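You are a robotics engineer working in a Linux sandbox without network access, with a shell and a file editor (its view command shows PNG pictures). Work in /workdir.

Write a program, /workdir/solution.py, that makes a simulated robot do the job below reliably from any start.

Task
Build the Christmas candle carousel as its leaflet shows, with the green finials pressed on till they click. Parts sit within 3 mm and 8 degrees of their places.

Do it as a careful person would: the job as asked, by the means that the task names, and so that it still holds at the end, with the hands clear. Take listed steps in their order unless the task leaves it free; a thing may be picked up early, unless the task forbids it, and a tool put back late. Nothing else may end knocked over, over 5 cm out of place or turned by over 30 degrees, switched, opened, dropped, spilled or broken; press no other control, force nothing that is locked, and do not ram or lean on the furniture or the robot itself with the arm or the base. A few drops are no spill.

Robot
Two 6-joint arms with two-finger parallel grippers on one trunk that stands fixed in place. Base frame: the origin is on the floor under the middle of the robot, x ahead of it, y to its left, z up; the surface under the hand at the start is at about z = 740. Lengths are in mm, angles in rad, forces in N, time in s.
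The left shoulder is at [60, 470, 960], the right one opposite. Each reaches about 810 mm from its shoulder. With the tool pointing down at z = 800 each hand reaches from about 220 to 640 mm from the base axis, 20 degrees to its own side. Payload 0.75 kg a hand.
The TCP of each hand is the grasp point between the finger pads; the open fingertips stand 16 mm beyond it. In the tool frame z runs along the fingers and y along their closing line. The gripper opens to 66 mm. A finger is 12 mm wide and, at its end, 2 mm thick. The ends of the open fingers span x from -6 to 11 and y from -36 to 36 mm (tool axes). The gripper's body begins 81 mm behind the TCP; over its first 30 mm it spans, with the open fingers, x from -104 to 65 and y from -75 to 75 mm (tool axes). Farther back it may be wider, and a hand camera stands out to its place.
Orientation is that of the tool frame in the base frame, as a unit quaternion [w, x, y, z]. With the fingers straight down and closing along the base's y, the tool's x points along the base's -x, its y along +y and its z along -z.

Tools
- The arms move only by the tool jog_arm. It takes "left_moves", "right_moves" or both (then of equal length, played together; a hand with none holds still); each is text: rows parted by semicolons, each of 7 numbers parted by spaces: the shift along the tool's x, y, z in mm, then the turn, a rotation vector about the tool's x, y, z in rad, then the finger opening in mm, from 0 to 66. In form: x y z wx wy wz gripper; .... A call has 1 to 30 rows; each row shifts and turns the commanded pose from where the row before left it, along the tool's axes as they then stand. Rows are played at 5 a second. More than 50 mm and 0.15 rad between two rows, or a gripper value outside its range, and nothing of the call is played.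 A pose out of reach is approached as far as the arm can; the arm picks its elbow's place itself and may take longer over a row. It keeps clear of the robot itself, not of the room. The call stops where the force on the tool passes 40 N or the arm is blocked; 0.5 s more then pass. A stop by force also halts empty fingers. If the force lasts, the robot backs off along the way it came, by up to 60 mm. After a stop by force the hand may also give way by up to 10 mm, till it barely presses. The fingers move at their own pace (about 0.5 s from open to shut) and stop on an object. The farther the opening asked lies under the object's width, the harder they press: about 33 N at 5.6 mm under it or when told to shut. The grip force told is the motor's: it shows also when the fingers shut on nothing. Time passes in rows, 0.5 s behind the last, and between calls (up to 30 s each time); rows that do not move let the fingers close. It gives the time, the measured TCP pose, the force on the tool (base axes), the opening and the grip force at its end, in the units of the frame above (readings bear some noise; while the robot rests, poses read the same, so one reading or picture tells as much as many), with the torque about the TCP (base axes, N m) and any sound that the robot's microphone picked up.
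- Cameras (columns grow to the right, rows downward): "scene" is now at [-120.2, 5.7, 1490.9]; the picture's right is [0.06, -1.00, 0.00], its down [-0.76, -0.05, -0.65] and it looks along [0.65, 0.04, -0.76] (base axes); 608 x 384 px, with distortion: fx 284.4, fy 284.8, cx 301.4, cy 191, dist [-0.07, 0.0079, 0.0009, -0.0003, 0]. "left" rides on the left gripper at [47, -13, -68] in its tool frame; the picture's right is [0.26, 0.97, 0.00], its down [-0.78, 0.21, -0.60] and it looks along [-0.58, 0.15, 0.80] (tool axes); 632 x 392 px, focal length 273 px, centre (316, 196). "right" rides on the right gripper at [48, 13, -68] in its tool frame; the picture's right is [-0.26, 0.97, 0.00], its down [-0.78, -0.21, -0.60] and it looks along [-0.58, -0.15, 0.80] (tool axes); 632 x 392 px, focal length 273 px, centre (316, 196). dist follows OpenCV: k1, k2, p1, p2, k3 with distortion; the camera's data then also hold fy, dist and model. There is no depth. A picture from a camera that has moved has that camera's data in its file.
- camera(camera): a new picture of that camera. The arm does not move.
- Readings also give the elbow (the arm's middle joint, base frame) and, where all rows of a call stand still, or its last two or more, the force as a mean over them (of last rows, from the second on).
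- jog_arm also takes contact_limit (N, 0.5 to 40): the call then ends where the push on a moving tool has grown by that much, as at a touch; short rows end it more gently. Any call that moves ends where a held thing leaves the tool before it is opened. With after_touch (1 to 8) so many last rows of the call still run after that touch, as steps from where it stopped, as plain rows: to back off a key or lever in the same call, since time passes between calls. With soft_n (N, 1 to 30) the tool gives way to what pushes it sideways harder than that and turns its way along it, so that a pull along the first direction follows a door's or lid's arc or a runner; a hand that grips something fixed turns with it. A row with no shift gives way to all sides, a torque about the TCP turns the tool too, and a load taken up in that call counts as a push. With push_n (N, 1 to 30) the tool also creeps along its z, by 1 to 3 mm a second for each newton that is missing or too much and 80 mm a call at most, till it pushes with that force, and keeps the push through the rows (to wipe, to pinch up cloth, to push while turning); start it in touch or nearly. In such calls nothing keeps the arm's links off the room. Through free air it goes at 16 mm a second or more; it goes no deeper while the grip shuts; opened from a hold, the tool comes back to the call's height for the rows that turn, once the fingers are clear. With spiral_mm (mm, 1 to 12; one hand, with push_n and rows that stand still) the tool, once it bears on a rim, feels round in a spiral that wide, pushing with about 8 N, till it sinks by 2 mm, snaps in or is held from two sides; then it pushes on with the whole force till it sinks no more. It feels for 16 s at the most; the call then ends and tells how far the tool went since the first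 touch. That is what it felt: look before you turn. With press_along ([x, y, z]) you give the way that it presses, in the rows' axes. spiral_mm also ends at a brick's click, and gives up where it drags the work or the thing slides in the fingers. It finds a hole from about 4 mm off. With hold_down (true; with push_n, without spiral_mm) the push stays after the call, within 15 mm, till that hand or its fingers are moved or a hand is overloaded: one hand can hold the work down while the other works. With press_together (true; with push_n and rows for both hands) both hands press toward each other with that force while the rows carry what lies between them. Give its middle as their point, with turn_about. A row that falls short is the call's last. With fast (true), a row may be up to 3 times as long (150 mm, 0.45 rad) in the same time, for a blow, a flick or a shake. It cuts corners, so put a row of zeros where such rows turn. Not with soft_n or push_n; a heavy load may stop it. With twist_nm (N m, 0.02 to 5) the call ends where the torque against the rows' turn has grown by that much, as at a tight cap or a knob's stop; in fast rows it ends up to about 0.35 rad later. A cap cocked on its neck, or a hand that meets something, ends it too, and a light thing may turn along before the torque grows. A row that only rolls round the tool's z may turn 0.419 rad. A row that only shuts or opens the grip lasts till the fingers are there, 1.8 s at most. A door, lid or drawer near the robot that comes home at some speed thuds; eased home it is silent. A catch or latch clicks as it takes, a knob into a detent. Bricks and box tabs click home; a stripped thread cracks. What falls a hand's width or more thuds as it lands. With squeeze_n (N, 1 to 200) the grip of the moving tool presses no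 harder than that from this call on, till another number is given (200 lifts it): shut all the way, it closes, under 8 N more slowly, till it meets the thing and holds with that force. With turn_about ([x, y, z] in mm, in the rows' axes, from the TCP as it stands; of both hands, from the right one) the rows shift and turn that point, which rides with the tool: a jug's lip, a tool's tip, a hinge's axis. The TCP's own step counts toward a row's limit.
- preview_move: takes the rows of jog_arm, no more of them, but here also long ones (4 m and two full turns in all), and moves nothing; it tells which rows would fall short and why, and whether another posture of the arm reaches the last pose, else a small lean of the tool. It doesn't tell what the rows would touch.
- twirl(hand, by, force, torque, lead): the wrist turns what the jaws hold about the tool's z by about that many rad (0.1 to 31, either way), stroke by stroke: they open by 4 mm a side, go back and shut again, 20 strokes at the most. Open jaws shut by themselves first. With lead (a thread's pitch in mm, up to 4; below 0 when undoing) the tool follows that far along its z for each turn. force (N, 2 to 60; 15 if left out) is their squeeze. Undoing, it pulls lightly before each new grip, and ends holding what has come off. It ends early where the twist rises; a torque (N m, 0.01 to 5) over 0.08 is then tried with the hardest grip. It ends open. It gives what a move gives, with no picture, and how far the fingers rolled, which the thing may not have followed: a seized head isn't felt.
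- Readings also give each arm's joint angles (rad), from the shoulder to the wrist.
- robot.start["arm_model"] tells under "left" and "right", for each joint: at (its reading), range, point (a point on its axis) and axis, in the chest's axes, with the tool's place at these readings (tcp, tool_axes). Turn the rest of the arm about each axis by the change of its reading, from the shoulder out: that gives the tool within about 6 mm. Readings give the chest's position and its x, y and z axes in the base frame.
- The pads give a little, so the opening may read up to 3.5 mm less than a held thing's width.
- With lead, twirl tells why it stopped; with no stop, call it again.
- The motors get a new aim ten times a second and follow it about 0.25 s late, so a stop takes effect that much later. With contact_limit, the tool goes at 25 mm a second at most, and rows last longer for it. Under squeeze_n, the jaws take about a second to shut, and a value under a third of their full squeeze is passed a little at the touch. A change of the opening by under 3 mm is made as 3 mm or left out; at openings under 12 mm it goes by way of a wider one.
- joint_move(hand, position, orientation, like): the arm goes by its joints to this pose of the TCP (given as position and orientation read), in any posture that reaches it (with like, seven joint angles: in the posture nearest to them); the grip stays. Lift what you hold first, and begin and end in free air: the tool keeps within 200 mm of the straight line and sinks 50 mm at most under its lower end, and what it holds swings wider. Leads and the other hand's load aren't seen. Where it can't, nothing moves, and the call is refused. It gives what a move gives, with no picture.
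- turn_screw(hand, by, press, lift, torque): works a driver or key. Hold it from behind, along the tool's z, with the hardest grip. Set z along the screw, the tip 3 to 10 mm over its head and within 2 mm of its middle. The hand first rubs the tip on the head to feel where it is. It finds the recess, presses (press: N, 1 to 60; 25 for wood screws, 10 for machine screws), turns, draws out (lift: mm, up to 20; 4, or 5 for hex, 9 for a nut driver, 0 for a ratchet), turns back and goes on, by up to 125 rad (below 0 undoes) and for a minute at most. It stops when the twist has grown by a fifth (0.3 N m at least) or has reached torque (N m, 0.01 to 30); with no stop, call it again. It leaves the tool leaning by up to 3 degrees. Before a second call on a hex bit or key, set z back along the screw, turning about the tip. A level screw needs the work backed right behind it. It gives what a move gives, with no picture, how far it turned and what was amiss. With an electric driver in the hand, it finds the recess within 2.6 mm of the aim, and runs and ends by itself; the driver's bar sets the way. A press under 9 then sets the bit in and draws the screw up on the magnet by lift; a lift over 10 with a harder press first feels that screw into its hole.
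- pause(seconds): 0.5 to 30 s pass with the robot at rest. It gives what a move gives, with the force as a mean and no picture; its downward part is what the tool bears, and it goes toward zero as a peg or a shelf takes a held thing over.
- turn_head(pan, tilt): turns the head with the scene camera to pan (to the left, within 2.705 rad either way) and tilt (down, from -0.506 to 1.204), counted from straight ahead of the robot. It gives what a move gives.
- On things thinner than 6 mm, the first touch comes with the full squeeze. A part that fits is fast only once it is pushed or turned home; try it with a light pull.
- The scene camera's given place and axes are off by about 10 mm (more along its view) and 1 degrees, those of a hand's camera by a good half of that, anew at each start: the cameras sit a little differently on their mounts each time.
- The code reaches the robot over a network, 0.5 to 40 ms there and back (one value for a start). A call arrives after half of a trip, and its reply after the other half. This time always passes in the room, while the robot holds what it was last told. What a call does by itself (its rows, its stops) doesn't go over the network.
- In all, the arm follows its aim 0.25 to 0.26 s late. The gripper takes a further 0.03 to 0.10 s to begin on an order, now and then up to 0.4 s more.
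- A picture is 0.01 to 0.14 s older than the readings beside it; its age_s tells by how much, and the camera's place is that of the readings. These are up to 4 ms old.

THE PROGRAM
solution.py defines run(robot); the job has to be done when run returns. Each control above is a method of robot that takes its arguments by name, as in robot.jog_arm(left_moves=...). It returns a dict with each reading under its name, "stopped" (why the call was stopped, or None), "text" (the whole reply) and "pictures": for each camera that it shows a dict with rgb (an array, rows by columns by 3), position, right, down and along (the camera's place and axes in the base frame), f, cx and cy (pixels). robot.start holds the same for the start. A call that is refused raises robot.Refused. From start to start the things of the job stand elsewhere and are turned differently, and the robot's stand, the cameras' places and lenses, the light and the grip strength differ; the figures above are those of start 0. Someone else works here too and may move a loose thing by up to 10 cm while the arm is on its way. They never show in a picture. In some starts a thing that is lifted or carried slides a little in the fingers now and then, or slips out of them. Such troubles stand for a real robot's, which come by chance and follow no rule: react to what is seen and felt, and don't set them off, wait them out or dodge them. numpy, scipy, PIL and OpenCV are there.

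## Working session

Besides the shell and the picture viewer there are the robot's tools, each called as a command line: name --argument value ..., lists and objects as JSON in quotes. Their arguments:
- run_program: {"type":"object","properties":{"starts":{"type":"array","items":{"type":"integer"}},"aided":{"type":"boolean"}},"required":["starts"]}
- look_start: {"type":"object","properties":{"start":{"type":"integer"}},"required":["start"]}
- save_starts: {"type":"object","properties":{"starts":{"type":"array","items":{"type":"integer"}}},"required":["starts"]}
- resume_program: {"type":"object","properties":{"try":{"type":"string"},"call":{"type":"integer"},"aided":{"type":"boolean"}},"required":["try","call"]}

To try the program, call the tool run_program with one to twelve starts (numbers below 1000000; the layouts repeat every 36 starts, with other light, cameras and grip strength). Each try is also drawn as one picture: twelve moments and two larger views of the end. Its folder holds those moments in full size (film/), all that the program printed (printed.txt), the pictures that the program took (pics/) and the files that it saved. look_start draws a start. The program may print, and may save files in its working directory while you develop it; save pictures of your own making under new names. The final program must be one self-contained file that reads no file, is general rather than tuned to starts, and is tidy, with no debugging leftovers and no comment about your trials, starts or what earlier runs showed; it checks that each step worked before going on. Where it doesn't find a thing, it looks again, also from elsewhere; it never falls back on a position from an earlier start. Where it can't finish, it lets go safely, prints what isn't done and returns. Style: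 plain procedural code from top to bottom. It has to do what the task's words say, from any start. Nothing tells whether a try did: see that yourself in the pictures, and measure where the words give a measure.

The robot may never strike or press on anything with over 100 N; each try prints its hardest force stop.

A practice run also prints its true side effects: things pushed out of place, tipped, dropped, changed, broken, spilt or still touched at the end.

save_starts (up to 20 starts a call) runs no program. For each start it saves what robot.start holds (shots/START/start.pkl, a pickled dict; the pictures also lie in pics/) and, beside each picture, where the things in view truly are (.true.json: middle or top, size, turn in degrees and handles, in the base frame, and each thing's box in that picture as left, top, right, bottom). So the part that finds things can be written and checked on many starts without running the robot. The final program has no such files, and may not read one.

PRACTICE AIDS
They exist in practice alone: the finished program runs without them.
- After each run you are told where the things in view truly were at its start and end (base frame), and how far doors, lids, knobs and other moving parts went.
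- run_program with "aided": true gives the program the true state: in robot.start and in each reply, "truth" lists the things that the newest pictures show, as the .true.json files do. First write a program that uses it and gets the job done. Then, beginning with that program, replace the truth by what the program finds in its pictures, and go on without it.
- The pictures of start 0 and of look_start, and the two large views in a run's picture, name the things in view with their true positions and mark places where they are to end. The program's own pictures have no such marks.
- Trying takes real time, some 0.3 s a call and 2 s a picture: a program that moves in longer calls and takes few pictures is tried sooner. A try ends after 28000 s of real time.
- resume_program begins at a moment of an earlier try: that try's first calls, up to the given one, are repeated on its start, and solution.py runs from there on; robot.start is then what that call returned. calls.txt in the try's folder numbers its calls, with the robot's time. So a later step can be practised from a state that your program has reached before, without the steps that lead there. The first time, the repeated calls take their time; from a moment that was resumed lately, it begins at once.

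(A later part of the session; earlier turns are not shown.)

run_program --starts '[235,271,220,229,231,238,203,204,205,213,214,215]'

```text
start 235: the program ran to its end; ended at 1527 s after 1146 calls; force stops 0; side effects: none; picture: runs/030_start235/film.png
truly, at the start (base frame, mm): turned pillar middle [567.0, 271.0, 811.0], turned -94.0 degrees; carousel candle middle [513.0, 274.0, 782.0], turned -94.0 degrees; turned pillar middle [564.0, 217.0, 811.0], turned -94.0 degrees; carousel candle middle [510.0, 221.0, 782.0], turned -94.0 degrees; turned pillar middle [560.0, 163.0, 811.0], turned -94.0 degrees; carousel candle middle [506.0, 167.0, 782.0], turned -94.0 degrees; turned pillar middle [557.0, 109.0, 811.0], turned -94.0 degrees; carousel candle middle [503.0, 113.0, 782.0], turned -94.0 degrees; carol singer middle [426.0, 177.0, 783.0], turned 82.0 degrees; carol singer middle [594.0, 106.0, 765.0], turned 151.0 degrees; carol singer middle [404.0, 215.0, 783.0], turned 155.0 degrees; carousel platform middle [555.0, -239.0, 831.0], turned -86.0 degrees; red top cross middle [374.0, -332.0, 769.0], turned -21.0 degrees; wooden rotor middle [557.0, -441.0, 776.0], turned 8.0 degrees; green finial middle [303.0, 353.0, 748.0], turned 154.0 degrees; green finial middle [434.0, 101.0, 766.0], turned 81.0 degrees
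truly, at the end (base frame, mm): turned pillar middle [380.0, -22.0, 826.0], turned -127.0 degrees; carousel candle middle [410.0, 34.0, 796.0], turned -154.0 degrees; turned pillar middle [473.0, 24.0, 826.0], turned -153.0 degrees; carousel candle middle [371.0, -85.0, 796.0], turned -161.0 degrees; turned pillar middle [427.0, -115.0, 826.0], turned -148.0 degrees; carousel candle middle [490.0, -124.0, 796.0], turned -34.0 degrees; turned pillar middle [520.0, -68.0, 826.0], turned -89.0 degrees; carousel candle middle [529.0, -6.0, 796.0], turned 177.0 degrees; carol singer middle [481.0, -45.0, 805.0], turned -83.0 degrees; carol singer middle [435.0, -19.0, 805.0], turned 141.0 degrees; carol singer middle [436.0, -72.0, 805.0], turned 62.0 degrees; carousel platform middle [450.0, -45.0, 846.0], turned -29.0 degrees; red top cross middle [451.0, -45.0, 884.0], turned -63.0 degrees; wooden rotor middle [450.0, -45.0, 933.0], turned 31.0 degrees; green finial middle [427.0, -115.0, 894.0], turned 180.0 degrees; green finial middle [520.0, -68.0, 894.0], turned 133.0 degrees
[c1146 v320] END calls 1146 robot s 1526.90 real 2437.48 cpu 326.38

start 271: the program ran to its end; ended at 1544 s after 1180 calls; force stops 0; side effects: none; picture: runs/030_start271/film.png
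truly, at the start (base frame, mm): turned pillar middle [567.0, 271.0, 811.0], turned -94.0 degrees; carousel candle middle [513.0, 274.0, 782.0], turned -94.0 degrees; turned pillar middle [564.0, 217.0, 811.0], turned -94.0 degrees; carousel candle middle [510.0, 220.0, 782.0], turned -94.0 degrees; turned pillar middle [560.0, 163.0, 811.0], turned -94.0 degrees; carousel candle middle [507.0, 166.0, 782.0], turned -94.0 degrees; turned pillar middle [557.0, 109.0, 811.0], turned -94.0 degrees; carousel candle middle [503.0, 113.0, 782.0], turned -94.0 degrees; carol singer middle [426.0, 177.0, 783.0], turned 82.0 degrees; carol singer middle [594.0, 106.0, 765.0], turned 151.0 degrees; carol singer middle [404.0, 215.0, 783.0], turned 155.0 degrees; carousel platform middle [555.0, -239.0, 831.0], turned -86.0 degrees; red top cross middle [374.0, -333.0, 769.0], turned -21.0 degrees; wooden rotor middle [557.0, -441.0, 776.0], turned 8.0 degrees; green finial middle [303.0, 353.0, 748.0], turned 154.0 degrees; green finial middle [434.0, 101.0, 766.0], turned 81.0 degrees
truly, at the end (base frame, mm): turned pillar middle [382.0, -18.0, 826.0], turned -127.0 degrees; carousel candle middle [410.0, 40.0, 796.0], turned -153.0 degrees; turned pillar middle [474.0, 31.0, 826.0], turned -153.0 degrees; carousel candle middle [373.0, -80.0, 796.0], turned -162.0 degrees; turned pillar middle [430.0, -110.0, 826.0], turned -145.0 degrees; carousel candle middle [494.0, -118.0, 796.0], turned -40.0 degrees; turned pillar middle [522.0, -61.0, 826.0], turned -86.0 degrees; carousel candle middle [531.0, 3.0, 796.0], turned 175.0 degrees; carol singer middle [483.0, -41.0, 805.0], turned -85.0 degrees; carol singer middle [437.0, -12.0, 805.0], turned 138.0 degrees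; carol singer middle [436.0, -66.0, 805.0], turned 69.0 degrees; carousel platform middle [452.0, -40.0, 846.0], turned -32.0 degrees; red top cross middle [452.0, -40.0, 884.0], turned -62.0 degrees; wooden rotor middle [452.0, -40.0, 933.0], turned 73.0 degrees; green finial middle [430.0, -110.0, 894.0], turned -180.0 degrees; green finial middle [522.0, -61.0, 894.0], turned 133.0 degrees
[c1180 v324] END calls 1180 robot s 1543.80 real 2478.22 cpu 335.81

start 220: the program ran to its end; ended at 2012 s after 1452 calls; force stops 0; side effects: none; picture: runs/030_start220/film.png
truly, at the start (base frame, mm): turned pillar middle [586.0, 286.0, 811.0], turned -90.0 degrees; carousel candle middle [532.0, 286.0, 782.0], turned -90.0 degrees; turned pillar middle [586.0, 232.0, 811.0], turned -90.0 degrees; carousel candle middle [532.0, 232.0, 782.0], turned -90.0 degrees; turned pillar middle [586.0, 178.0, 811.0], turned -90.0 degrees; carousel candle middle [532.0, 178.0, 782.0], turned -90.0 degrees; turned pillar middle [586.0, 124.0, 811.0], turned -90.0 degrees; carousel candle middle [532.0, 124.0, 782.0], turned -90.0 degrees; carol singer middle [505.0, 349.0, 749.0], turned 1.0 degrees; carol singer middle [488.0, 266.0, 783.0], turned 13.0 degrees; carol singer middle [458.0, 117.0, 783.0], turned 76.0 degrees; carousel platform middle [572.0, -256.0, 831.0], turned -88.0 degrees; red top cross middle [378.0, -316.0, 769.0], turned 29.0 degrees; wooden rotor middle [581.0, -455.0, 776.0], turned -175.0 degrees; green finial middle [461.0, 372.0, 748.0], turned -180.0 degrees; green finial middle [436.0, 251.0, 766.0], turned -101.0 degrees
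truly, at the end (base frame, mm): turned pillar middle [476.0, 28.0, 827.0], turned -117.0 degrees; carousel candle middle [539.0, 39.0, 796.0], turned 127.0 degrees; turned pillar middle [431.0, -66.0, 826.0], turned -159.0 degrees; carousel candle middle [521.0, 245.0, 783.0], turned -94.0 degrees; turned pillar middle [570.0, -17.0, 826.0], turned 172.0 degrees; carousel candle middle [462.0, -121.0, 796.0], turned 1.0 degrees; turned pillar middle [525.0, -111.0, 827.0], turned -130.0 degrees; carousel candle middle [581.0, -80.0, 796.0], turned -70.0 degrees; carol singer middle [485.0, -16.0, 805.0], turned -170.0 degrees; carol singer middle [486.0, -69.0, 805.0], turned 54.0 degrees; carol singer middle [532.0, -40.0, 805.0], turned 146.0 degrees; carousel platform middle [501.0, -42.0, 846.0], turned -28.0 degrees; red top cross middle [500.0, -42.0, 884.0], turned -25.0 degrees; wooden rotor middle [581.0, -455.0, 776.0], turned -175.0 degrees; green finial middle [431.0, -66.0, 894.0], turned 162.0 degrees; green finial middle [570.0, -17.0, 894.0], turned 91.0 degrees
Stopped because there is no way to set a candle.
Not done: candle, 3 of 4 in place.
Not done: rotor, 0 of 1 in place.
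[c1452 v390] END calls 1452 robot s 2012.00 real 2894.41 cpu 499.33

start 229: the program ran to its end; ended at 1318 s after 1070 calls; force stops 0; side effects: none; picture: runs/030_start229/film.png
truly, at the start (base frame, mm): turned pillar middle [611.0, 279.0, 811.0], turned -89.0 degrees; carousel candle middle [557.0, 279.0, 782.0], turned -89.0 degrees; turned pillar middle [612.0, 225.0, 811.0], turned -89.0 degrees; carousel candle middle [558.0, 225.0, 782.0], turned -89.0 degrees; turned pillar middle [612.0, 171.0, 811.0], turned -89.0 degrees; carousel candle middle [558.0, 171.0, 782.0], turned -89.0 degrees; turned pillar middle [613.0, 117.0, 811.0], turned -89.0 degrees; carousel candle middle [559.0, 117.0, 782.0], turned -89.0 degrees; carol singer middle [497.0, 192.0, 783.0], turned -13.0 degrees; carol singer middle [453.0, 97.0, 783.0], turned -92.0 degrees; carol singer middle [489.0, 149.0, 783.0], turned 171.0 degrees; carousel platform middle [592.0, -243.0, 831.0], turned -82.0 degrees; red top cross middle [426.0, -286.0, 769.0], turned -82.0 degrees; wooden rotor middle [536.0, -450.0, 776.0], turned -167.0 degrees; green finial middle [486.0, 380.0, 748.0], turned 126.0 degrees; green finial middle [489.0, 224.0, 766.0], turned -97.0 degrees
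truly, at the end (base frame, mm): turned pillar middle [476.0, 28.0, 826.0], turned -119.0 degrees; carousel candle middle [419.0, -3.0, 796.0], turned -123.0 degrees; turned pillar middle [430.0, -66.0, 826.0], turned -158.0 degrees; turned pillar middle [569.0, -18.0, 826.0], turned -178.0 degrees; carousel candle middle [461.0, -122.0, 796.0], turned -47.0 degrees; turned pillar middle [524.0, -111.0, 826.0], turned -126.0 degrees; carousel candle middle [580.0, -80.0, 796.0], turned 2.0 degrees; carol singer middle [485.0, -15.0, 805.0], turned 4.0 degrees; carol singer middle [531.0, -42.0, 805.0], turned -25.0 degrees; carol singer middle [484.0, -68.0, 805.0], turned 138.0 degrees; carousel platform middle [500.0, -42.0, 846.0], turned -30.0 degrees; red top cross middle [500.0, -42.0, 884.0], turned -116.0 degrees; wooden rotor middle [500.0, -42.0, 933.0], turned -105.0 degrees; green finial middle [430.0, -66.0, 894.0], turned -169.0 degrees; green finial middle [524.0, -111.0, 894.0], turned 168.0 degrees; green finial middle [569.0, -18.0, 894.0], turned 152.0 degrees
[c1070 v302] END calls 1070 robot s 1317.90 real 2027.08 cpu 216.76

start 231: the program ran to its end; ended at 1340 s after 1057 calls; force stops 0; side effects: none; picture: runs/030_start231/film.png
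truly, at the start (base frame, mm): turned pillar middle [563.0, 270.0, 811.0], turned -92.0 degrees; carousel candle middle [509.0, 272.0, 782.0], turned -92.0 degrees; turned pillar middle [562.0, 216.0, 811.0], turned -92.0 degrees; carousel candle middle [508.0, 218.0, 782.0], turned -92.0 degrees; turned pillar middle [560.0, 162.0, 811.0], turned -92.0 degrees; carousel candle middle [506.0, 164.0, 782.0], turned -92.0 degrees; turned pillar middle [559.0, 108.0, 811.0], turned -92.0 degrees; carousel candle middle [505.0, 110.0, 782.0], turned -92.0 degrees; carol singer middle [429.0, 158.0, 783.0], turned -134.0 degrees; carol singer middle [617.0, 224.0, 749.0], turned 90.0 degrees; carol singer middle [487.0, 310.0, 765.0], turned 131.0 degrees; carousel platform middle [595.0, -250.0, 831.0], turned -79.0 degrees; red top cross middle [397.0, -303.0, 769.0], turned -95.0 degrees; wooden rotor middle [640.0, -434.0, 777.0], turned -90.0 degrees; green finial middle [334.0, 323.0, 748.0], turned 159.0 degrees; green finial middle [374.0, 101.0, 766.0], turned 160.0 degrees
truly, at the end (base frame, mm): turned pillar middle [475.0, 30.0, 826.0], turned -121.0 degrees; carousel candle middle [419.0, 1.0, 796.0], turned -82.0 degrees; turned pillar middle [521.0, -110.0, 826.0], turned -81.0 degrees; turned pillar middle [429.0, -63.0, 826.0], turned -104.0 degrees; carousel candle middle [458.0, -119.0, 796.0], turned -49.0 degrees; turned pillar middle [568.0, -17.0, 826.0], turned 179.0 degrees; carol singer middle [529.0, -40.0, 805.0], turned -113.0 degrees; carol singer middle [483.0, -13.0, 805.0], turned -68.0 degrees; carol singer middle [483.0, -66.0, 805.0], turned 82.0 degrees; carousel platform middle [498.0, -39.0, 846.0], turned -31.0 degrees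; red top cross middle [499.0, -40.0, 884.0], turned -27.0 degrees; wooden rotor middle [498.0, -39.0, 933.0], turned -60.0 degrees; green finial middle [475.0, 30.0, 894.0], turned 118.0 degrees; green finial middle [521.0, -110.0, 894.0], turned 158.0 degrees; green finial middle [429.0, -63.0, 894.0], turned -103.0 degrees; green finial middle [568.0, -17.0, 894.0], turned 88.0 degrees
[c1057 v299] END calls 1057 robot s 1339.60 real 2171.00 cpu 259.28

start 238: the program ran to its end; ended at 1556 s after 1176 calls; force stops 2, the hardest at 45 N; side effects: none; picture: runs/030_start238/film.png
truly, at the start (base frame, mm): turned pillar middle [501.0, 382.0, 811.0], turned -90.0 degrees; carousel candle middle [447.0, 382.0, 782.0], turned -90.0 degrees; turned pillar middle [501.0, 328.0, 811.0], turned -90.0 degrees; carousel candle middle [447.0, 328.0, 782.0], turned -90.0 degrees; turned pillar middle [501.0, 274.0, 811.0], turned -90.0 degrees; carousel candle middle [447.0, 274.0, 782.0], turned -90.0 degrees; turned pillar middle [501.0, 220.0, 811.0], turned -90.0 degrees; carousel candle middle [447.0, 220.0, 782.0], turned -90.0 degrees; carol singer middle [401.0, 376.0, 783.0], turned -122.0 degrees; carol singer middle [403.0, 202.0, 783.0], turned 33.0 degrees; carol singer middle [466.0, 441.0, 749.0], turned 172.0 degrees; carousel platform middle [504.0, -134.0, 831.0], turned -85.0 degrees; red top cross middle [306.0, -157.0, 769.0], turned -2.0 degrees; wooden rotor middle [490.0, -339.0, 776.0], turned 88.0 degrees; green finial middle [271.0, 414.0, 748.0], turned 126.0 degrees; green finial middle [320.0, 316.0, 766.0], turned 171.0 degrees
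truly, at the end (base frame, mm): turned pillar middle [329.0, 78.0, 826.0], turned -138.0 degrees; carousel candle middle [438.0, -25.0, 796.0], turned 35.0 degrees; turned pillar middle [422.0, 124.0, 826.0], turned -154.0 degrees; carousel candle middle [359.0, 134.0, 796.0], turned -102.0 degrees; turned pillar middle [375.0, -15.0, 826.0], turned -113.0 degrees; carousel candle middle [319.0, 15.0, 796.0], turned -16.0 degrees; turned pillar middle [468.0, 31.0, 826.0], turned 144.0 degrees; carousel candle middle [478.0, 94.0, 796.0], turned -156.0 degrees; carol singer middle [383.0, 28.0, 805.0], turned -149.0 degrees; carol singer middle [430.0, 54.0, 805.0], turned -141.0 degrees; carol singer middle [385.0, 82.0, 805.0], turned 113.0 degrees; carousel platform middle [399.0, 54.0, 846.0], turned -32.0 degrees; red top cross middle [399.0, 55.0, 884.0], turned -64.0 degrees; wooden rotor middle [399.0, 54.0, 933.0], turned -152.0 degrees; green finial middle [422.0, 124.0, 894.0], turned -118.0 degrees; green finial middle [375.0, -15.0, 894.0], turned -176.0 degrees
[c1176 v306] END calls 1176 robot s 1556.40 real 2388.32 cpu 283.17

start 203: the program ran to its end; ended at 1320 s after 1005 calls; force stops 0; side effects: none; picture: runs/030_start203/film.png
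truly, at the start (base frame, mm): turned pillar middle [541.0, 286.0, 811.0], turned -90.0 degrees; carousel candle middle [487.0, 286.0, 782.0], turned -90.0 degrees; turned pillar middle [541.0, 232.0, 811.0], turned -90.0 degrees; carousel candle middle [487.0, 232.0, 782.0], turned -90.0 degrees; turned pillar middle [542.0, 178.0, 811.0], turned -90.0 degrees; carousel candle middle [488.0, 178.0, 782.0], turned -90.0 degrees; turned pillar middle [542.0, 124.0, 811.0], turned -90.0 degrees; carousel candle middle [488.0, 124.0, 782.0], turned -90.0 degrees; carol singer middle [574.0, 278.0, 766.0], turned 103.0 degrees; carol singer middle [316.0, 155.0, 749.0], turned -103.0 degrees; carol singer middle [384.0, 257.0, 783.0], turned 3.0 degrees; carousel platform middle [535.0, -270.0, 831.0], turned -86.0 degrees; red top cross middle [367.0, -303.0, 769.0], turned -86.0 degrees; wooden rotor middle [510.0, -411.0, 776.0], turned -86.0 degrees; green finial middle [292.0, 306.0, 748.0], turned -175.0 degrees; green finial middle [360.0, 200.0, 766.0], turned -167.0 degrees
truly, at the end (base frame, mm): turned pillar middle [380.0, -17.0, 826.0], turned -127.0 degrees; carousel candle middle [409.0, 40.0, 796.0], turned -85.0 degrees; turned pillar middle [472.0, 31.0, 826.0], turned -153.0 degrees; carousel candle middle [370.0, -80.0, 796.0], turned -3.0 degrees; turned pillar middle [427.0, -109.0, 826.0], turned -148.0 degrees; carousel candle middle [529.0, 1.0, 796.0], turned 138.0 degrees; turned pillar middle [520.0, -62.0, 826.0], turned 151.0 degrees; carousel candle middle [490.0, -118.0, 796.0], turned -29.0 degrees; carol singer middle [434.0, -66.0, 805.0], turned -99.0 degrees; carol singer middle [435.0, -12.0, 805.0], turned 110.0 degrees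; carol singer middle [480.0, -40.0, 805.0], turned 179.0 degrees; carousel platform middle [449.0, -39.0, 846.0], turned -31.0 degrees; red top cross middle [450.0, -40.0, 884.0], turned 27.0 degrees; wooden rotor middle [449.0, -39.0, 933.0], turned -15.0 degrees; green finial middle [472.0, 31.0, 894.0], turned 96.0 degrees; green finial middle [427.0, -109.0, 894.0], turned 166.0 degrees
[c1005 v274] END calls 1005 robot s 1319.50 real 2134.81 cpu 259.65

start 204: the program ran to its end; ended at 1333 s after 1062 calls; force stops 0; side effects: none; picture: runs/030_start204/film.png
truly, at the start (base frame, mm): turned pillar middle [539.0, 383.0, 811.0], turned -92.0 degrees; carousel candle middle [485.0, 384.0, 782.0], turned -92.0 degrees; turned pillar middle [537.0, 329.0, 811.0], turned -92.0 degrees; carousel candle middle [483.0, 330.0, 782.0], turned -92.0 degrees; turned pillar middle [536.0, 275.0, 811.0], turned -92.0 degrees; carousel candle middle [482.0, 276.0, 782.0], turned -92.0 degrees; turned pillar middle [534.0, 221.0, 811.0], turned -92.0 degrees; carousel candle middle [480.0, 222.0, 782.0], turned -92.0 degrees; carol singer middle [430.0, 359.0, 783.0], turned -92.0 degrees; carol singer middle [309.0, 234.0, 749.0], turned -103.0 degrees; carol singer middle [443.0, 410.0, 783.0], turned 177.0 degrees; carousel platform middle [556.0, -157.0, 831.0], turned -95.0 degrees; red top cross middle [349.0, -149.0, 769.0], turned -116.0 degrees; wooden rotor middle [474.0, -350.0, 776.0], turned 96.0 degrees; green finial middle [317.0, 342.0, 748.0], turned -2.0 degrees; green finial middle [421.0, 275.0, 766.0], turned -16.0 degrees
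truly, at the end (base frame, mm): turned pillar middle [377.0, 84.0, 826.0], turned -151.0 degrees; carousel candle middle [407.0, 141.0, 796.0], turned -160.0 degrees; turned pillar middle [470.0, 131.0, 826.0], turned -151.0 degrees; carousel candle middle [368.0, 21.0, 796.0], turned -48.0 degrees; turned pillar middle [425.0, -9.0, 826.0], turned -108.0 degrees; carousel candle middle [527.0, 101.0, 796.0], turned 118.0 degrees; turned pillar middle [517.0, 38.0, 826.0], turned 157.0 degrees; carousel candle middle [488.0, -18.0, 796.0], turned 26.0 degrees; carol singer middle [446.0, 30.0, 805.0], turned -126.0 degrees; carol singer middle [421.0, 77.0, 805.0], turned 49.0 degrees; carol singer middle [474.0, 76.0, 805.0], turned 8.0 degrees; carousel platform middle [447.0, 61.0, 846.0], turned -122.0 degrees; red top cross middle [447.0, 61.0, 884.0], turned -63.0 degrees; wooden rotor middle [447.0, 61.0, 933.0], turned -107.0 degrees; green finial middle [377.0, 84.0, 894.0], turned 129.0 degrees; green finial middle [425.0, -9.0, 894.0], turned -180.0 degrees
[c1062 v285] END calls 1062 robot s 1332.80 real 2147.05 cpu 240.49

start 205: the program ran to its end; ended at 1415 s after 1111 calls; force stops 0; side effects: none; picture: runs/030_start205/film.png
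truly, at the start (base frame, mm): turned pillar middle [636.0, 386.0, 811.0], turned -90.0 degrees; carousel candle middle [582.0, 386.0, 782.0], turned -90.0 degrees; turned pillar middle [636.0, 332.0, 811.0], turned -90.0 degrees; carousel candle middle [582.0, 332.0, 782.0], turned -90.0 degrees; turned pillar middle [636.0, 278.0, 811.0], turned -90.0 degrees; carousel candle middle [582.0, 278.0, 782.0], turned -90.0 degrees; turned pillar middle [636.0, 224.0, 811.0], turned -90.0 degrees; carousel candle middle [582.0, 224.0, 782.0], turned -90.0 degrees; carol singer middle [513.0, 296.0, 783.0], turned 141.0 degrees; carol singer middle [592.0, 446.0, 749.0], turned -2.0 degrees; carol singer middle [475.0, 168.0, 749.0], turned -169.0 degrees; carousel platform middle [646.0, -134.0, 831.0], turned -81.0 degrees; red top cross middle [482.0, -181.0, 769.0], turned -81.0 degrees; wooden rotor middle [634.0, -276.0, 776.0], turned -81.0 degrees; green finial middle [513.0, 430.0, 748.0], turned 54.0 degrees; green finial middle [482.0, 241.0, 766.0], turned -26.0 degrees
truly, at the end (base frame, mm): turned pillar middle [477.0, 71.0, 826.0], turned -122.0 degrees; carousel candle middle [588.0, -30.0, 796.0], turned 177.0 degrees; turned pillar middle [568.0, 119.0, 826.0], turned -133.0 degrees; carousel candle middle [505.0, 128.0, 796.0], turned -129.0 degrees; turned pillar middle [525.0, -22.0, 826.0], turned -121.0 degrees; carousel candle middle [468.0, 7.0, 796.0], turned -99.0 degrees; turned pillar middle [617.0, 27.0, 826.0], turned 175.0 degrees; carousel candle middle [626.0, 90.0, 796.0], turned 172.0 degrees; carol singer middle [547.0, 18.0, 805.0], turned 76.0 degrees; carol singer middle [520.0, 64.0, 805.0], turned -59.0 degrees; carol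 singer middle [573.0, 64.0, 805.0], turned 115.0 degrees; carousel platform middle [547.0, 49.0, 846.0], turned -119.0 degrees; red top cross middle [547.0, 49.0, 884.0], turned -152.0 degrees; wooden rotor middle [547.0, 49.0, 933.0], turned -15.0 degrees; green finial middle [477.0, 71.0, 894.0], turned 161.0 degrees; green finial middle [525.0, -22.0, 894.0], turned 164.0 degrees
[c1111 v300] END calls 1111 robot s 1414.70 real 2241.33 cpu 259.30

start 213: the program ran to its end; ended at 1497 s after 1158 calls; force stops 1, the hardest at 41 N; side effects: none; picture: runs/030_start213/film.png
truly, at the start (base frame, mm): turned pillar middle [586.0, 386.0, 811.0], turned -90.0 degrees; carousel candle middle [532.0, 386.0, 782.0], turned -90.0 degrees; turned pillar middle [586.0, 332.0, 811.0], turned -90.0 degrees; carousel candle middle [532.0, 332.0, 782.0], turned -90.0 degrees; turned pillar middle [586.0, 278.0, 811.0], turned -90.0 degrees; carousel candle middle [532.0, 278.0, 782.0], turned -90.0 degrees; turned pillar middle [586.0, 224.0, 811.0], turned -90.0 degrees; carousel candle middle [532.0, 224.0, 782.0], turned -90.0 degrees; carol singer middle [623.0, 208.0, 765.0], turned 142.0 degrees; carol singer middle [438.0, 265.0, 783.0], turned -128.0 degrees; carol singer middle [480.0, 224.0, 783.0], turned -78.0 degrees; carousel platform middle [597.0, -136.0, 831.0], turned -91.0 degrees; red top cross middle [427.0, -154.0, 769.0], turned -91.0 degrees; wooden rotor middle [561.0, -274.0, 776.0], turned -91.0 degrees; green finial middle [411.0, 486.0, 748.0], turned 99.0 degrees; green finial middle [513.0, 184.0, 748.0], turned -82.0 degrees
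truly, at the end (base frame, mm): turned pillar middle [430.0, 76.0, 826.0], turned -129.0 degrees; carousel candle middle [460.0, 133.0, 796.0], turned -170.0 degrees; turned pillar middle [523.0, 123.0, 826.0], turned -141.0 degrees; carousel candle middle [420.0, 14.0, 796.0], turned -93.0 degrees; turned pillar middle [476.0, -17.0, 826.0], turned -114.0 degrees; carousel candle middle [580.0, 92.0, 796.0], turned 135.0 degrees; turned pillar middle [569.0, 29.0, 827.0], turned 144.0 degrees; carousel candle middle [538.0, -27.0, 796.0], turned -11.0 degrees; carol singer middle [472.0, 68.0, 805.0], turned 11.0 degrees; carol singer middle [525.0, 69.0, 805.0], turned 61.0 degrees; carol singer middle [500.0, 22.0, 805.0], turned -105.0 degrees; carousel platform middle [499.0, 53.0, 846.0], turned -119.0 degrees; red top cross middle [499.0, 53.0, 884.0], turned -154.0 degrees; wooden rotor middle [499.0, 54.0, 933.0], turned 31.0 degrees; green finial middle [523.0, 123.0, 894.0], turned 51.0 degrees; green finial middle [569.0, 29.0, 894.0], turned 142.0 degrees
[c1158 v302] END calls 1158 robot s 1496.50 real 2334.17 cpu 270.96

start 214: the program ran to its end; ended at 1469 s after 1143 calls; force stops 0; side effects: none; picture: runs/030_start214/film.png
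truly, at the start (base frame, mm): turned pillar middle [586.0, 336.0, 811.0], turned -90.0 degrees; carousel candle middle [532.0, 336.0, 782.0], turned -90.0 degrees; turned pillar middle [586.0, 282.0, 811.0], turned -90.0 degrees; carousel candle middle [532.0, 282.0, 782.0], turned -90.0 degrees; turned pillar middle [586.0, 228.0, 811.0], turned -90.0 degrees; carousel candle middle [532.0, 228.0, 782.0], turned -90.0 degrees; turned pillar middle [586.0, 174.0, 811.0], turned -90.0 degrees; carousel candle middle [532.0, 174.0, 782.0], turned -90.0 degrees; carol singer middle [489.0, 285.0, 783.0], turned 108.0 degrees; carol singer middle [479.0, 165.0, 783.0], turned -72.0 degrees; carol singer middle [641.0, 182.0, 749.0], turned -132.0 degrees; carousel platform middle [582.0, -205.0, 831.0], turned -92.0 degrees; red top cross middle [411.0, -220.0, 769.0], turned -92.0 degrees; wooden rotor middle [557.0, -409.0, 776.0], turned 168.0 degrees; green finial middle [367.0, 344.0, 748.0], turned -72.0 degrees; green finial middle [528.0, 377.0, 752.0], turned 58.0 degrees
truly, at the end (base frame, mm): turned pillar middle [425.0, 32.0, 826.0], turned -124.0 degrees; carousel candle middle [453.0, 89.0, 796.0], turned -145.0 degrees; turned pillar middle [517.0, 80.0, 826.0], turned -145.0 degrees; carousel candle middle [416.0, -31.0, 796.0], turned -100.0 degrees; turned pillar middle [565.0, -12.0, 826.0], turned -115.0 degrees; carousel candle middle [574.0, 51.0, 796.0], turned 139.0 degrees; turned pillar middle [473.0, -60.0, 826.0], turned -169.0 degrees; carousel candle middle [536.0, -69.0, 796.0], turned -6.0 degrees; carol singer middle [523.0, 22.0, 805.0], turned -42.0 degrees; carol singer middle [492.0, -21.0, 805.0], turned -105.0 degrees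; carol singer middle [470.0, 28.0, 805.0], turned 99.0 degrees; carousel platform middle [495.0, 10.0, 846.0], turned -126.0 degrees; red top cross middle [495.0, 10.0, 884.0], turned -153.0 degrees; wooden rotor middle [495.0, 10.0, 933.0], turned -110.0 degrees; green finial middle [425.0, 32.0, 894.0], turned 37.0 degrees; green finial middle [517.0, 80.0, 894.0], turned -126.0 degrees
[c1143 v324] END calls 1143 robot s 1468.90 real 2341.01 cpu 281.13

start 215: the program ran to its end; ended at 1279 s after 1034 calls; force stops 0; side effects: none; picture: runs/030_start215/film.png
truly, at the start (base frame, mm): turned pillar middle [514.0, 382.0, 811.0], turned -93.0 degrees; carousel candle middle [460.0, 386.0, 782.0], turned -93.0 degrees; turned pillar middle [511.0, 329.0, 811.0], turned -93.0 degrees; carousel candle middle [457.0, 332.0, 782.0], turned -93.0 degrees; turned pillar middle [508.0, 275.0, 811.0], turned -93.0 degrees; carousel candle middle [454.0, 278.0, 782.0], turned -93.0 degrees; turned pillar middle [505.0, 221.0, 811.0], turned -93.0 degrees; carousel candle middle [451.0, 224.0, 782.0], turned -93.0 degrees; carol singer middle [296.0, 335.0, 749.0], turned -97.0 degrees; carol singer middle [414.0, 364.0, 783.0], turned -29.0 degrees; carol singer middle [372.0, 349.0, 783.0], turned -93.0 degrees; carousel platform middle [539.0, -149.0, 831.0], turned -88.0 degrees; red top cross middle [332.0, -172.0, 769.0], turned -94.0 degrees; wooden rotor middle [478.0, -347.0, 776.0], turned -1.0 degrees; green finial middle [356.0, 461.0, 748.0], turned 171.0 degrees; green finial middle [580.0, 391.0, 748.0], turned -94.0 degrees
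truly, at the end (base frame, mm): turned pillar middle [380.0, 82.0, 826.0], turned -152.0 degrees; carousel candle middle [410.0, 139.0, 796.0], turned -176.0 degrees; turned pillar middle [473.0, 129.0, 826.0], turned -144.0 degrees; carousel candle middle [371.0, 19.0, 796.0], turned -71.0 degrees; turned pillar middle [428.0, -11.0, 826.0], turned -108.0 degrees; carousel candle middle [529.0, 100.0, 796.0], turned 109.0 degrees; turned pillar middle [521.0, 37.0, 826.0], turned 159.0 degrees; carousel candle middle [491.0, -20.0, 796.0], turned -26.0 degrees; carol singer middle [424.0, 77.0, 805.0], turned 176.0 degrees; carol singer middle [478.0, 73.0, 805.0], turned 178.0 degrees; carol singer middle [448.0, 28.0, 805.0], turned -152.0 degrees; carousel platform middle [450.0, 60.0, 846.0], turned -123.0 degrees; red top cross middle [450.0, 59.0, 884.0], turned 27.0 degrees; wooden rotor middle [451.0, 60.0, 933.0], turned 116.0 degrees; green finial middle [473.0, 129.0, 894.0], turned 51.0 degrees; green finial middle [380.0, 82.0, 894.0], turned -142.0 degrees
[c1034 v276] END calls 1034 robot s 1278.70 real 2021.43 cpu 234.33
```

```bash
cd /workdir; grep 'HEARD\|TROUBLE\|JOG\|STOPPED\|board moved' runs/030_*/log.txt | grep -v 'HEARD snap$' | cut -c1-220; for d in runs/030_*; do echo $d $(grep -c 'HEARD snap' $d/log.txt); done; cat lg
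```

```text
runs/030_start204/log.txt:[c586 v157] TROUBLE the finial is not where it was
runs/030_start204/log.txt:[c594 v159] board moved rack [-0.51  0.51  0.1  -0.    0.    0.  ]
runs/030_start204/log.txt:[c602 v161] board moved board [ 0.14  0.07 -0.48  0.   -0.    0.  ]
runs/030_start204/log.txt:[c712 v185] JOG left stopped in row 1 (left hand): the held thing left the tool; the commanded pose is now the measured one time: 900.2
runs/030_start213/log.txt:[c791 v200] JOG left stopped in row 1 (left hand): the force on the tool passed its limit at 41 N (the readings are from after the stop); the commanded pose is now the measured one time: 1021.1
runs/030_start213/log.txt:[c887 v220] JOG left stopped in row 4 (left hand): the held thing left the tool; the commanded pose is now the measured one time: 1147.5
runs/030_start220/log.txt:[c923 v241] TROUBLE the candle is not where it was
runs/030_start220/log.txt:[c930 v243] board moved rack [-7.04  6.91  0.21 -0.   -0.    0.01]
runs/030_start220/log.txt:[c937 v245] board moved board [-1.02  0.01  0.3   0.   -0.    0.  ]
runs/030_start220/log.txt:[c1049 v276] TROUBLE not to be found: candle
runs/030_start220/log.txt:[c1056 v278] board moved board [-1.25 -0.15  0.26  0.   -0.   -0.  ]
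runs/030_start220/log.txt:[c1220 v330] TROUBLE there is no way to set a candle
runs/030_start220/log.txt:[c1227 v332] board moved board [-0.92 -0.03  0.2   0.    0.    0.  ]
runs/030_start220/log.txt:[c1243 v336] TROUBLE there is no way to set a candle
runs/030_start220/log.txt:[c1250 v338] board moved board [-0.96  0.07  0.12 -0.   -0.    0.  ]
runs/030_start220/log.txt:[c1266 v342] TROUBLE there is no way to set a candle
runs/030_start220/log.txt:[c1273 v344] board moved board [-0.86 -0.    0.3   0.   -0.    0.  ]
runs/030_start220/log.txt:[c1289 v348] TROUBLE there is no way to set a candle
runs/030_start220/log.txt:[c1296 v350] board moved board [-1.   -0.18  0.16  0.   -0.   -0.  ]
runs/030_start220/log.txt:[c1312 v354] TROUBLE there is no way to set a candle
runs/030_start220/log.txt:[c1319 v356] board moved board [-0.58 -0.05  0.12  0.    0.    0.  ]
runs/030_start220/log.txt:[c1335 v360] TROUBLE there is no way to set a candle
runs/030_start220/log.txt:[c1342 v362] board moved board [-0.79 -0.13  0.23  0.   -0.   -0.  ]
runs/030_start220/log.txt:[c1358 v366] TROUBLE there is no way to set a candle
runs/030_start220/log.txt:[c1365 v368] board moved board [-1.04 -0.02  0.01 -0.    0.    0.  ]
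runs/030_start220/log.txt:[c1381 v372] TROUBLE there is no way to set a candle
runs/030_start220/log.txt:[c1388 v374] board moved board [-0.75 -0.07  0.15  0.    0.   -0.  ]
runs/030_start220/log.txt:[c1404 v378] TROUBLE there is no way to set a candle
runs/030_start220/log.txt:[c1411 v380] board moved board [-0.66 -0.01  0.2   0.    0.    0.  ]
runs/030_start220/log.txt:[c1428 v384] TROUBLE there is no way to set a candle
runs/030_start220/log.txt:[c1435 v386] board moved board [-0.89 -0.06  0.17  0.    0.    0.  ]
runs/030_start220/log.txt:[c1451 v390] TROUBLE there is no way to set a candle
runs/030_start231/log.txt:[c811 v221] JOG right stopped in row 4 (right hand): the held thing left the tool; the commanded pose is now the measured one time: 1036.9
runs/030_start235/log.txt:[c765 v206] TROUBLE the finial is not where it was
runs/030_start235/log.txt:[c772 v208] board moved rack [ 1.4   5.04 -0.04  0.    0.    0.01]
runs/030_start235/log.txt:[c779 v210] board moved board [-0.82  0.01  0.12  0.   -0.    0.  ]
runs/030_start238/log.txt:[c794 v208] JOG left stopped in row 4 (left hand): the held thing left the tool; the commanded pose is now the measured one time: 1050.1
runs/030_start238/log.txt:[c827 v216] JM STOPPED stopped (right hand): the force on the tool passed its limit at 40 N (the readings are from after the stop); the commanded pose is now the measured one [-0.    0.15 -0.01 
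runs/030_start238/log.txt:[c827 v216] TROUBLE the right arm was stopped on its way
runs/030_start238/log.txt:[c830 v216] JM STOPPED stopped (right hand): the force on the tool passed its limit at 45 N (the readings are from after the stop); the commanded pose is now the measured one [ 0.    0.14 -0.02 
runs/030_start238/log.txt:[c830 v216] TROUBLE the right arm was stopped on its way
runs/030_start238/log.txt:[c838 v218] board moved rack [-0.14  0.11 -0.31  0.   -0.   -0.  ]
runs/030_start238/log.txt:[c847 v220] board moved board [-0.61  0.13  0.17  0.    0.    0.  ]
runs/030_start271/log.txt:[c701 v192] TROUBLE the finial is not where it was
runs/030_start271/log.txt:[c708 v194] board moved rack [ 5.24 -0.34  0.36  0.   -0.    0.  ]
runs/030_start271/log.txt:[c715 v196] board moved board [-1.06 -0.3   0.48  0.    0.    0.  ]
runs/030_start271/log.txt:[c1056 v288] TROUBLE the candle does not sit right
runs/030_start271/log.txt:[c1064 v290] board moved board [-0.69 -0.15  0.51  0.    0.    0.  ]
runs/030_start203 4
runs/030_start204 4
runs/030_start205 4
runs/030_start213 4
runs/030_start214 4
runs/030_start215 4
runs/030_start220 4
runs/030_start229 4
runs/030_start231 4
runs/030_start235 4
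runs/030_start238 4
runs/030_start271 4
#!/bin/bash
# lg RUN [from-pattern]
f=$(ls -d /workdir/runs/$(printf %03d ${1%_*})_*start${1#*_})/log.txt
sed -n "/${2:-.}/,\$p" $f | grep -v "^  \|^Trace\|^$\|${X:-settle}" | sed 's/np.float64//g;s/  */ /g;s/\[ /[/g;s/ \]/]/g' | cut -c1-${W:-190}
```

```bash
cd /workdir && X='measure\|approach\|SAVE\|down\|RESULT\|gripped\|^.c[0-9]* v[0-9]*. hold\|stock' W=170 ./lg 30_220 'SAVE found' | head -130
```

```text
[c146 v36] base off [32.27 15.95 0. -0. -0. 0.46]
[c153 v37] settle [1.27 0.68 2.24]
[c154 v37] settle [-1.32 -0.04 -3.38]
[c155 v37] settle [-0.08 0.16 -0.43]
[c158 v38] settle [0.97 1.58 1.48]
[c159 v38] settle [0.96 1.19 1.68]
[c160 v38] settle [0.88 -0.61 0.98]
[c162 v38] drag miss [1.39 2.16 -0.61 0. 0. 0.] 20.70
[c163 v38] drag miss [0.82 2.01 -0.33 -0. 0. -0.] 20.70
[c164 v38] drag miss [0.66 1.69 -0.34 -0. 0. -0.01] 20.70
[c172 v40] track base [(0.9), (0.9)] [496.51 -36.76 756.71] by [-2.96 1. -0.22]
[c172 v40] base off [-2.99 -0.57 -0.29 0. 0. 0.05]
[c178 v41] settle [0.45 -0.92 1.4]
[c179 v41] settle [-2.4 1.4 -3.6]
[c180 v41] settle [-0.99 0.59 -2.]
[c183 v42] settle [-0.54 -2.82 1.89]
[c184 v42] settle [0.97 -0. 2.09]
[c185 v42] settle [0.14 1.21 -1.21]
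[c187 v42] drag miss [-3.19 0.89 0.94 0. -0.01 0.] 20.30
[c188 v42] drag miss [-0.81 0.47 -0.14 0. -0. -0.01] 20.30
[c189 v42] drag miss [0.11 0.45 -0.73 0. -0.01 -0.01] 20.30
[c199 v44] track base [(0.9), (0.9)] [500.38 -39.13 756.82] by [1.25 -1.6 -0.65]
[c199 v44] base off [1.54 -1.02 -0.18 -0. 0. 0.01]
[c208 v46] track platform [(0.91), (0.91)] [572.92 -253.1 803.33] by [0.01 0.39 -0.79]
[c208 v46] examine platform [572.92 -253.1 803.32] 0.12 0.91 moved [0.08 0.38 -0.8]
[c208 v46] plan platform total [0.72] direct [0.72] pick [0.14] seat [0.08 0.1]
[c215 v47] settle [2.03 0.83 2.37]
[c216 v47] settle [1.42 0.23 2.26]
[c217 v47] settle [-0.15 0.02 -1.93]
[c220 v48] settle [1.66 2.11 1.72]
[c221 v48] settle [1.97 0.11 0.85]
[c222 v48] settle [1.67 -0. 1.34]
[c251 v58] track singer [(0.86), (0.86)] [504.16 339.84 747.78] by [-0.21 0.12 0.74]
[c251 v58] examine singer [504.15 339.84 747.83] 90.75 0.86 moved [-0.06 0.14 0.41]
[c259 v60] track singer [(0.78), (0.77)] [488.04 268.42 770.3] by [-0.02 -0.44 0.11]
[c259 v60] examine singer [488.02 268.38 770.35] 0.48 0.77 moved [-0.07 -0.38 0.16]
[c267 v62] track singer [(0.84), (0.85)] [458.36 119.43 770.66] by [0.36 -0.03 0.33]
[c267 v62] examine singer [458.34 119.44 770.73] 0.52 0.83 moved [0.27 -0.09 0.39]
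[c267 v62] plan singer total [inf 4.6 3.26] direct [inf 4.6 3.26] pick [1.66 0.21 0.14] seat [2.34 1.74]
[c275 v63] settle [1.26 1.21 2.81]
[c276 v63] settle [-0.7 -1.98 -6.47]
[c277 v63] settle [0.28 2.12 2.56]
[c278 v63] settle [0.51 1.22 1.78]
[c281 v64] settle [0.11 1.95 2.98]
[c282 v64] settle [0.36 0.23 1.63]
[c286 v64] REFUSED right it found no way there; nothing moved [0.41 0.84 0.94 0.87 1.28 -1.62]
[c306 v72] plan singer total [inf 3.18] direct [inf 3.18] pick [1.66 0.21] seat [1.49 0.43]
[c313 v73] settle [1.6 -0.35 0.28]
[c314 v73] settle [0.69 1.55 -0.12]
[c315 v73] settle [0.3 0.05 0.08]
[c318 v74] settle [1.79 -0.38 0.38]
[c319 v74] settle [1.19 -0.18 0.37]
[c320 v74] settle [0.48 0.12 -0.03]
[c322 v74] route room left 0.96 [9.8 4.17]
[c324 v74] REFUSED left it found no way there; nothing moved [-1.2 0.79 1.16 1.05 0.89 -1.7]
[c325 v74] REFUSED left it found no way there; nothing moved [-0.71 0.02 1.58 1.06 0.13 -1.17]
[c345 v82] plan singer total [7.57] direct [inf] pick [1.66] seat [0.4 0.73]
[c352 v83] settle [2.84 -0.18 0.48]
[c353 v83] settle [0.43 -1.29 0.49]
[c354 v83] settle [-0.38 -0.29 0.29]
[c357 v84] settle [-0.1 0.96 -0.51]
[c377 v90] plan singer total [2.91] direct [2.91] pick [1.2] seat [0.4 0.73]
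[c383 v91] settle [1.75 -0.45 0.54]
[c384 v91] settle [1.56 -0.65 0.54]
[c385 v91] settle [0.77 -1.25 0.44]
[c388 v92] settle [0.63 -0.86 1.01]
[c389 v92] settle [0.42 -0.16 -0.19]
[c410 v100] plan pillar total [3.11 3.28 3.33 3.36] direct [3.11 3.28 3.33 3.36] pick [0.22 0.26 0.19 0.08] seat [1.73 0.08]
[c417 v101] settle [1.61 -1.89 1.03]
[c418 v101] settle [0.1 -0.78 0.33]
[c421 v102] settle [1.26 -0.77 0.59]
[c422 v102] settle [0.05 -0.46 -0.31]
[c457 v118] plan pillar total [1.18 1.47 1.62] direct [1.18 1.47 1.62] pick [0.14 0.19 0.08] seat [0.32 2.]
[c463 v119] settle [1.77 -0.48 0.89]
[c464 v119] settle [0.18 -0.46 0.2]
[c467 v120] settle [0.43 -1.58 -0.08]
[c468 v120] settle [-0.08 -0.28 1.11]
[c503 v134] track finial [(0.88), (0.87)] [461.15 372.12 747.02] by [-0.14 0.17 0.06]
[c503 v134] examine finial [461.13 372.14 747.06] 97.65 0.89 moved [-0.23 0.15 0.1]
[c510 v136] track finial [(0.83), (0.84)] [458.05 159.02 764.83] by [-0.09 2.69 -0.45]
[c510 v136] examine finial [458.04 159.03 764.83] 96.32 0.84 moved [-0.18 2.17 0.04]
[c516 v138] track finial [(0.82), (0.81)] [437.76 255.02 764.75] by [2.66 -0.39 -0.19]
[c516 v138] examine finial [437.77 254.95 764.7] 97.56 0.82 moved [2.14 -0.32 -0.4]
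[c526 v140] track finial [(0.85), (0.85)] [599.63 89.44 746.54] by [0.14 -0.76 -0.32]
[c526 v140] examine finial [599.65 89.43 746.49] 94.92 0.85 moved [0.21 -0.5 -0.36]
[c526 v140] plan pillar total [1.05 1.11] direct [1.05 1.11] pick [0.14 0.08] seat [0.15 0.08]
[c532 v141] settle [0.19 -0.3 0.44]
[c535 v142] settle [1.94 -0.46 0.5]
[c536 v142] settle [0.93 -0.97 0.5]
[c537 v142] settle [0.53 -1.27 0.4]
[c560 v150] plan pillar total [0.75] direct [0.75] pick [0.08] seat [0.08 0.25]
[c567 v151] settle [2.88 -0.58 1.29]
[c568 v151] settle [0.68 0.32 0.39]
[c571 v152] settle [2.77 -1.12 0.84]
[c572 v152] settle [-0.14 0.95 0.86]
[c600 v162] track cross [(0.89), (0.89)] [379.52 -314. 768.75] by [0.19 -0.15 -0.33]
[c600 v162] examine cross [379.51 -314. 768.75] 0.02 0.89 moved [0.15 -0.13 -0.33]
[c600 v162] plan cross total [1.29] direct [1.29] pick [0.06] seat [0.38 0.25]
[c605 v163] settle [0.53 0.6 -0.16]
[c608 v164] settle [0.81 -0.16 0.38]
[c639 v178] plan finial total [5.18 4.34 4.38 inf] direct [5.18 4.34 4.38 inf] pick [1.85 1.27 1.2 inf] seat [2.19 0.34]
[c642 v178] REFUSED left it found no way there; nothing moved [-0.9 0.49 1.89 1.04 0.56 -1.84]
[c647 v179] settle [1.95 -0.27 0.75]
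[c648 v179] settle [0.32 -0.39 0.25]
[c651 v180] settle [1.47 -1.25 0.27]
[c652 v180] settle [1.26 -0.64 0.27]
[c653 v180] settle [1.06 -0.24 0.28]
[c657 v180] REFUSED left it found no way there; nothing moved [-1.04 0.86 0.74 0.91 0.66 1.92]
[c681 v188] settle [0.82 -1.26 0.94]
[c682 v188] settle [-1.16 -0.3 0.24]
[c683 v188] settle [0.32 0.57 -2.76]
[c684 v188] press 0 [0.22 -0.43 1.53] [-17.3 -6.4 5.] [0.91 -2.92 2.77]
[c685 v188] press 3 [1.31 0.22 1.39] [-16.7 -7.4 8.9] [2.87 -7.74 4.72]
[c686 v188] press 6 [1.25 1.04 1.23] [-4.2 -2.4 11.7] [6.14 -13.56 2.58]
[c687 v188] press 9 [0.94 1.06 0.91] [11.7 4.1 14.] [4.79 -11.77 1.3]
[c688 v188] press 12 [0.19 0.81 0.4] [15.2 4.3 16.4] [6.21 -12.32 -3.75]
[c689 v188] press 15 [-0.1 0.72 0.39] [16.2 4.4 19.7] [6.42 -12.16 -2.44]
[c690 v188] press 18 [-0.15 0.53 0.38] [17.5 6.4 23.6] [7.94 -11.69 -3.73]
[c691 v188] HEARD snap
[c691 v188] press 21 [-0.51 -0.55 -0.05] [3.6 1.1 26.3] [8.85 -11.41 -1.22]
[c692 v188] plan finial total [4.21 3.3 inf] direct [4.21 3.3 inf] pick [1.85 1.2 inf] seat [0.97 0.94]
[c698 v189] settle [-1.42 -0.15 -0.35]
[c699 v189] settle [-0.41 -0.34 0.54]
[c702 v190] settle [-1.45 1.39 -1.57]
[c703 v190] settle [0.77 -0.61 -0.48]
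[c728 v198] settle [0.1 -0.63 1.27]
[c729 v198] press 0 [-0.1 0.1 2.36] [4.5 -2. 4.6] [-2.51 -4.26 4.92]
[c730 v198] press 3 [-0.19 0.17 1.88] [-15.7 9.5 8.7] [-2.28 -6.19 -4.95]
[c731 v198] press 6 [0.02 0.18 1.68] [-5.9 3.6 12.] [-3.66 -6.16 -5.9]
[c732 v198] press 9 [0.06 -0.62 0.78] [-14.7 8.9 15.2] [-3.11 -6.55 -1.31]
```

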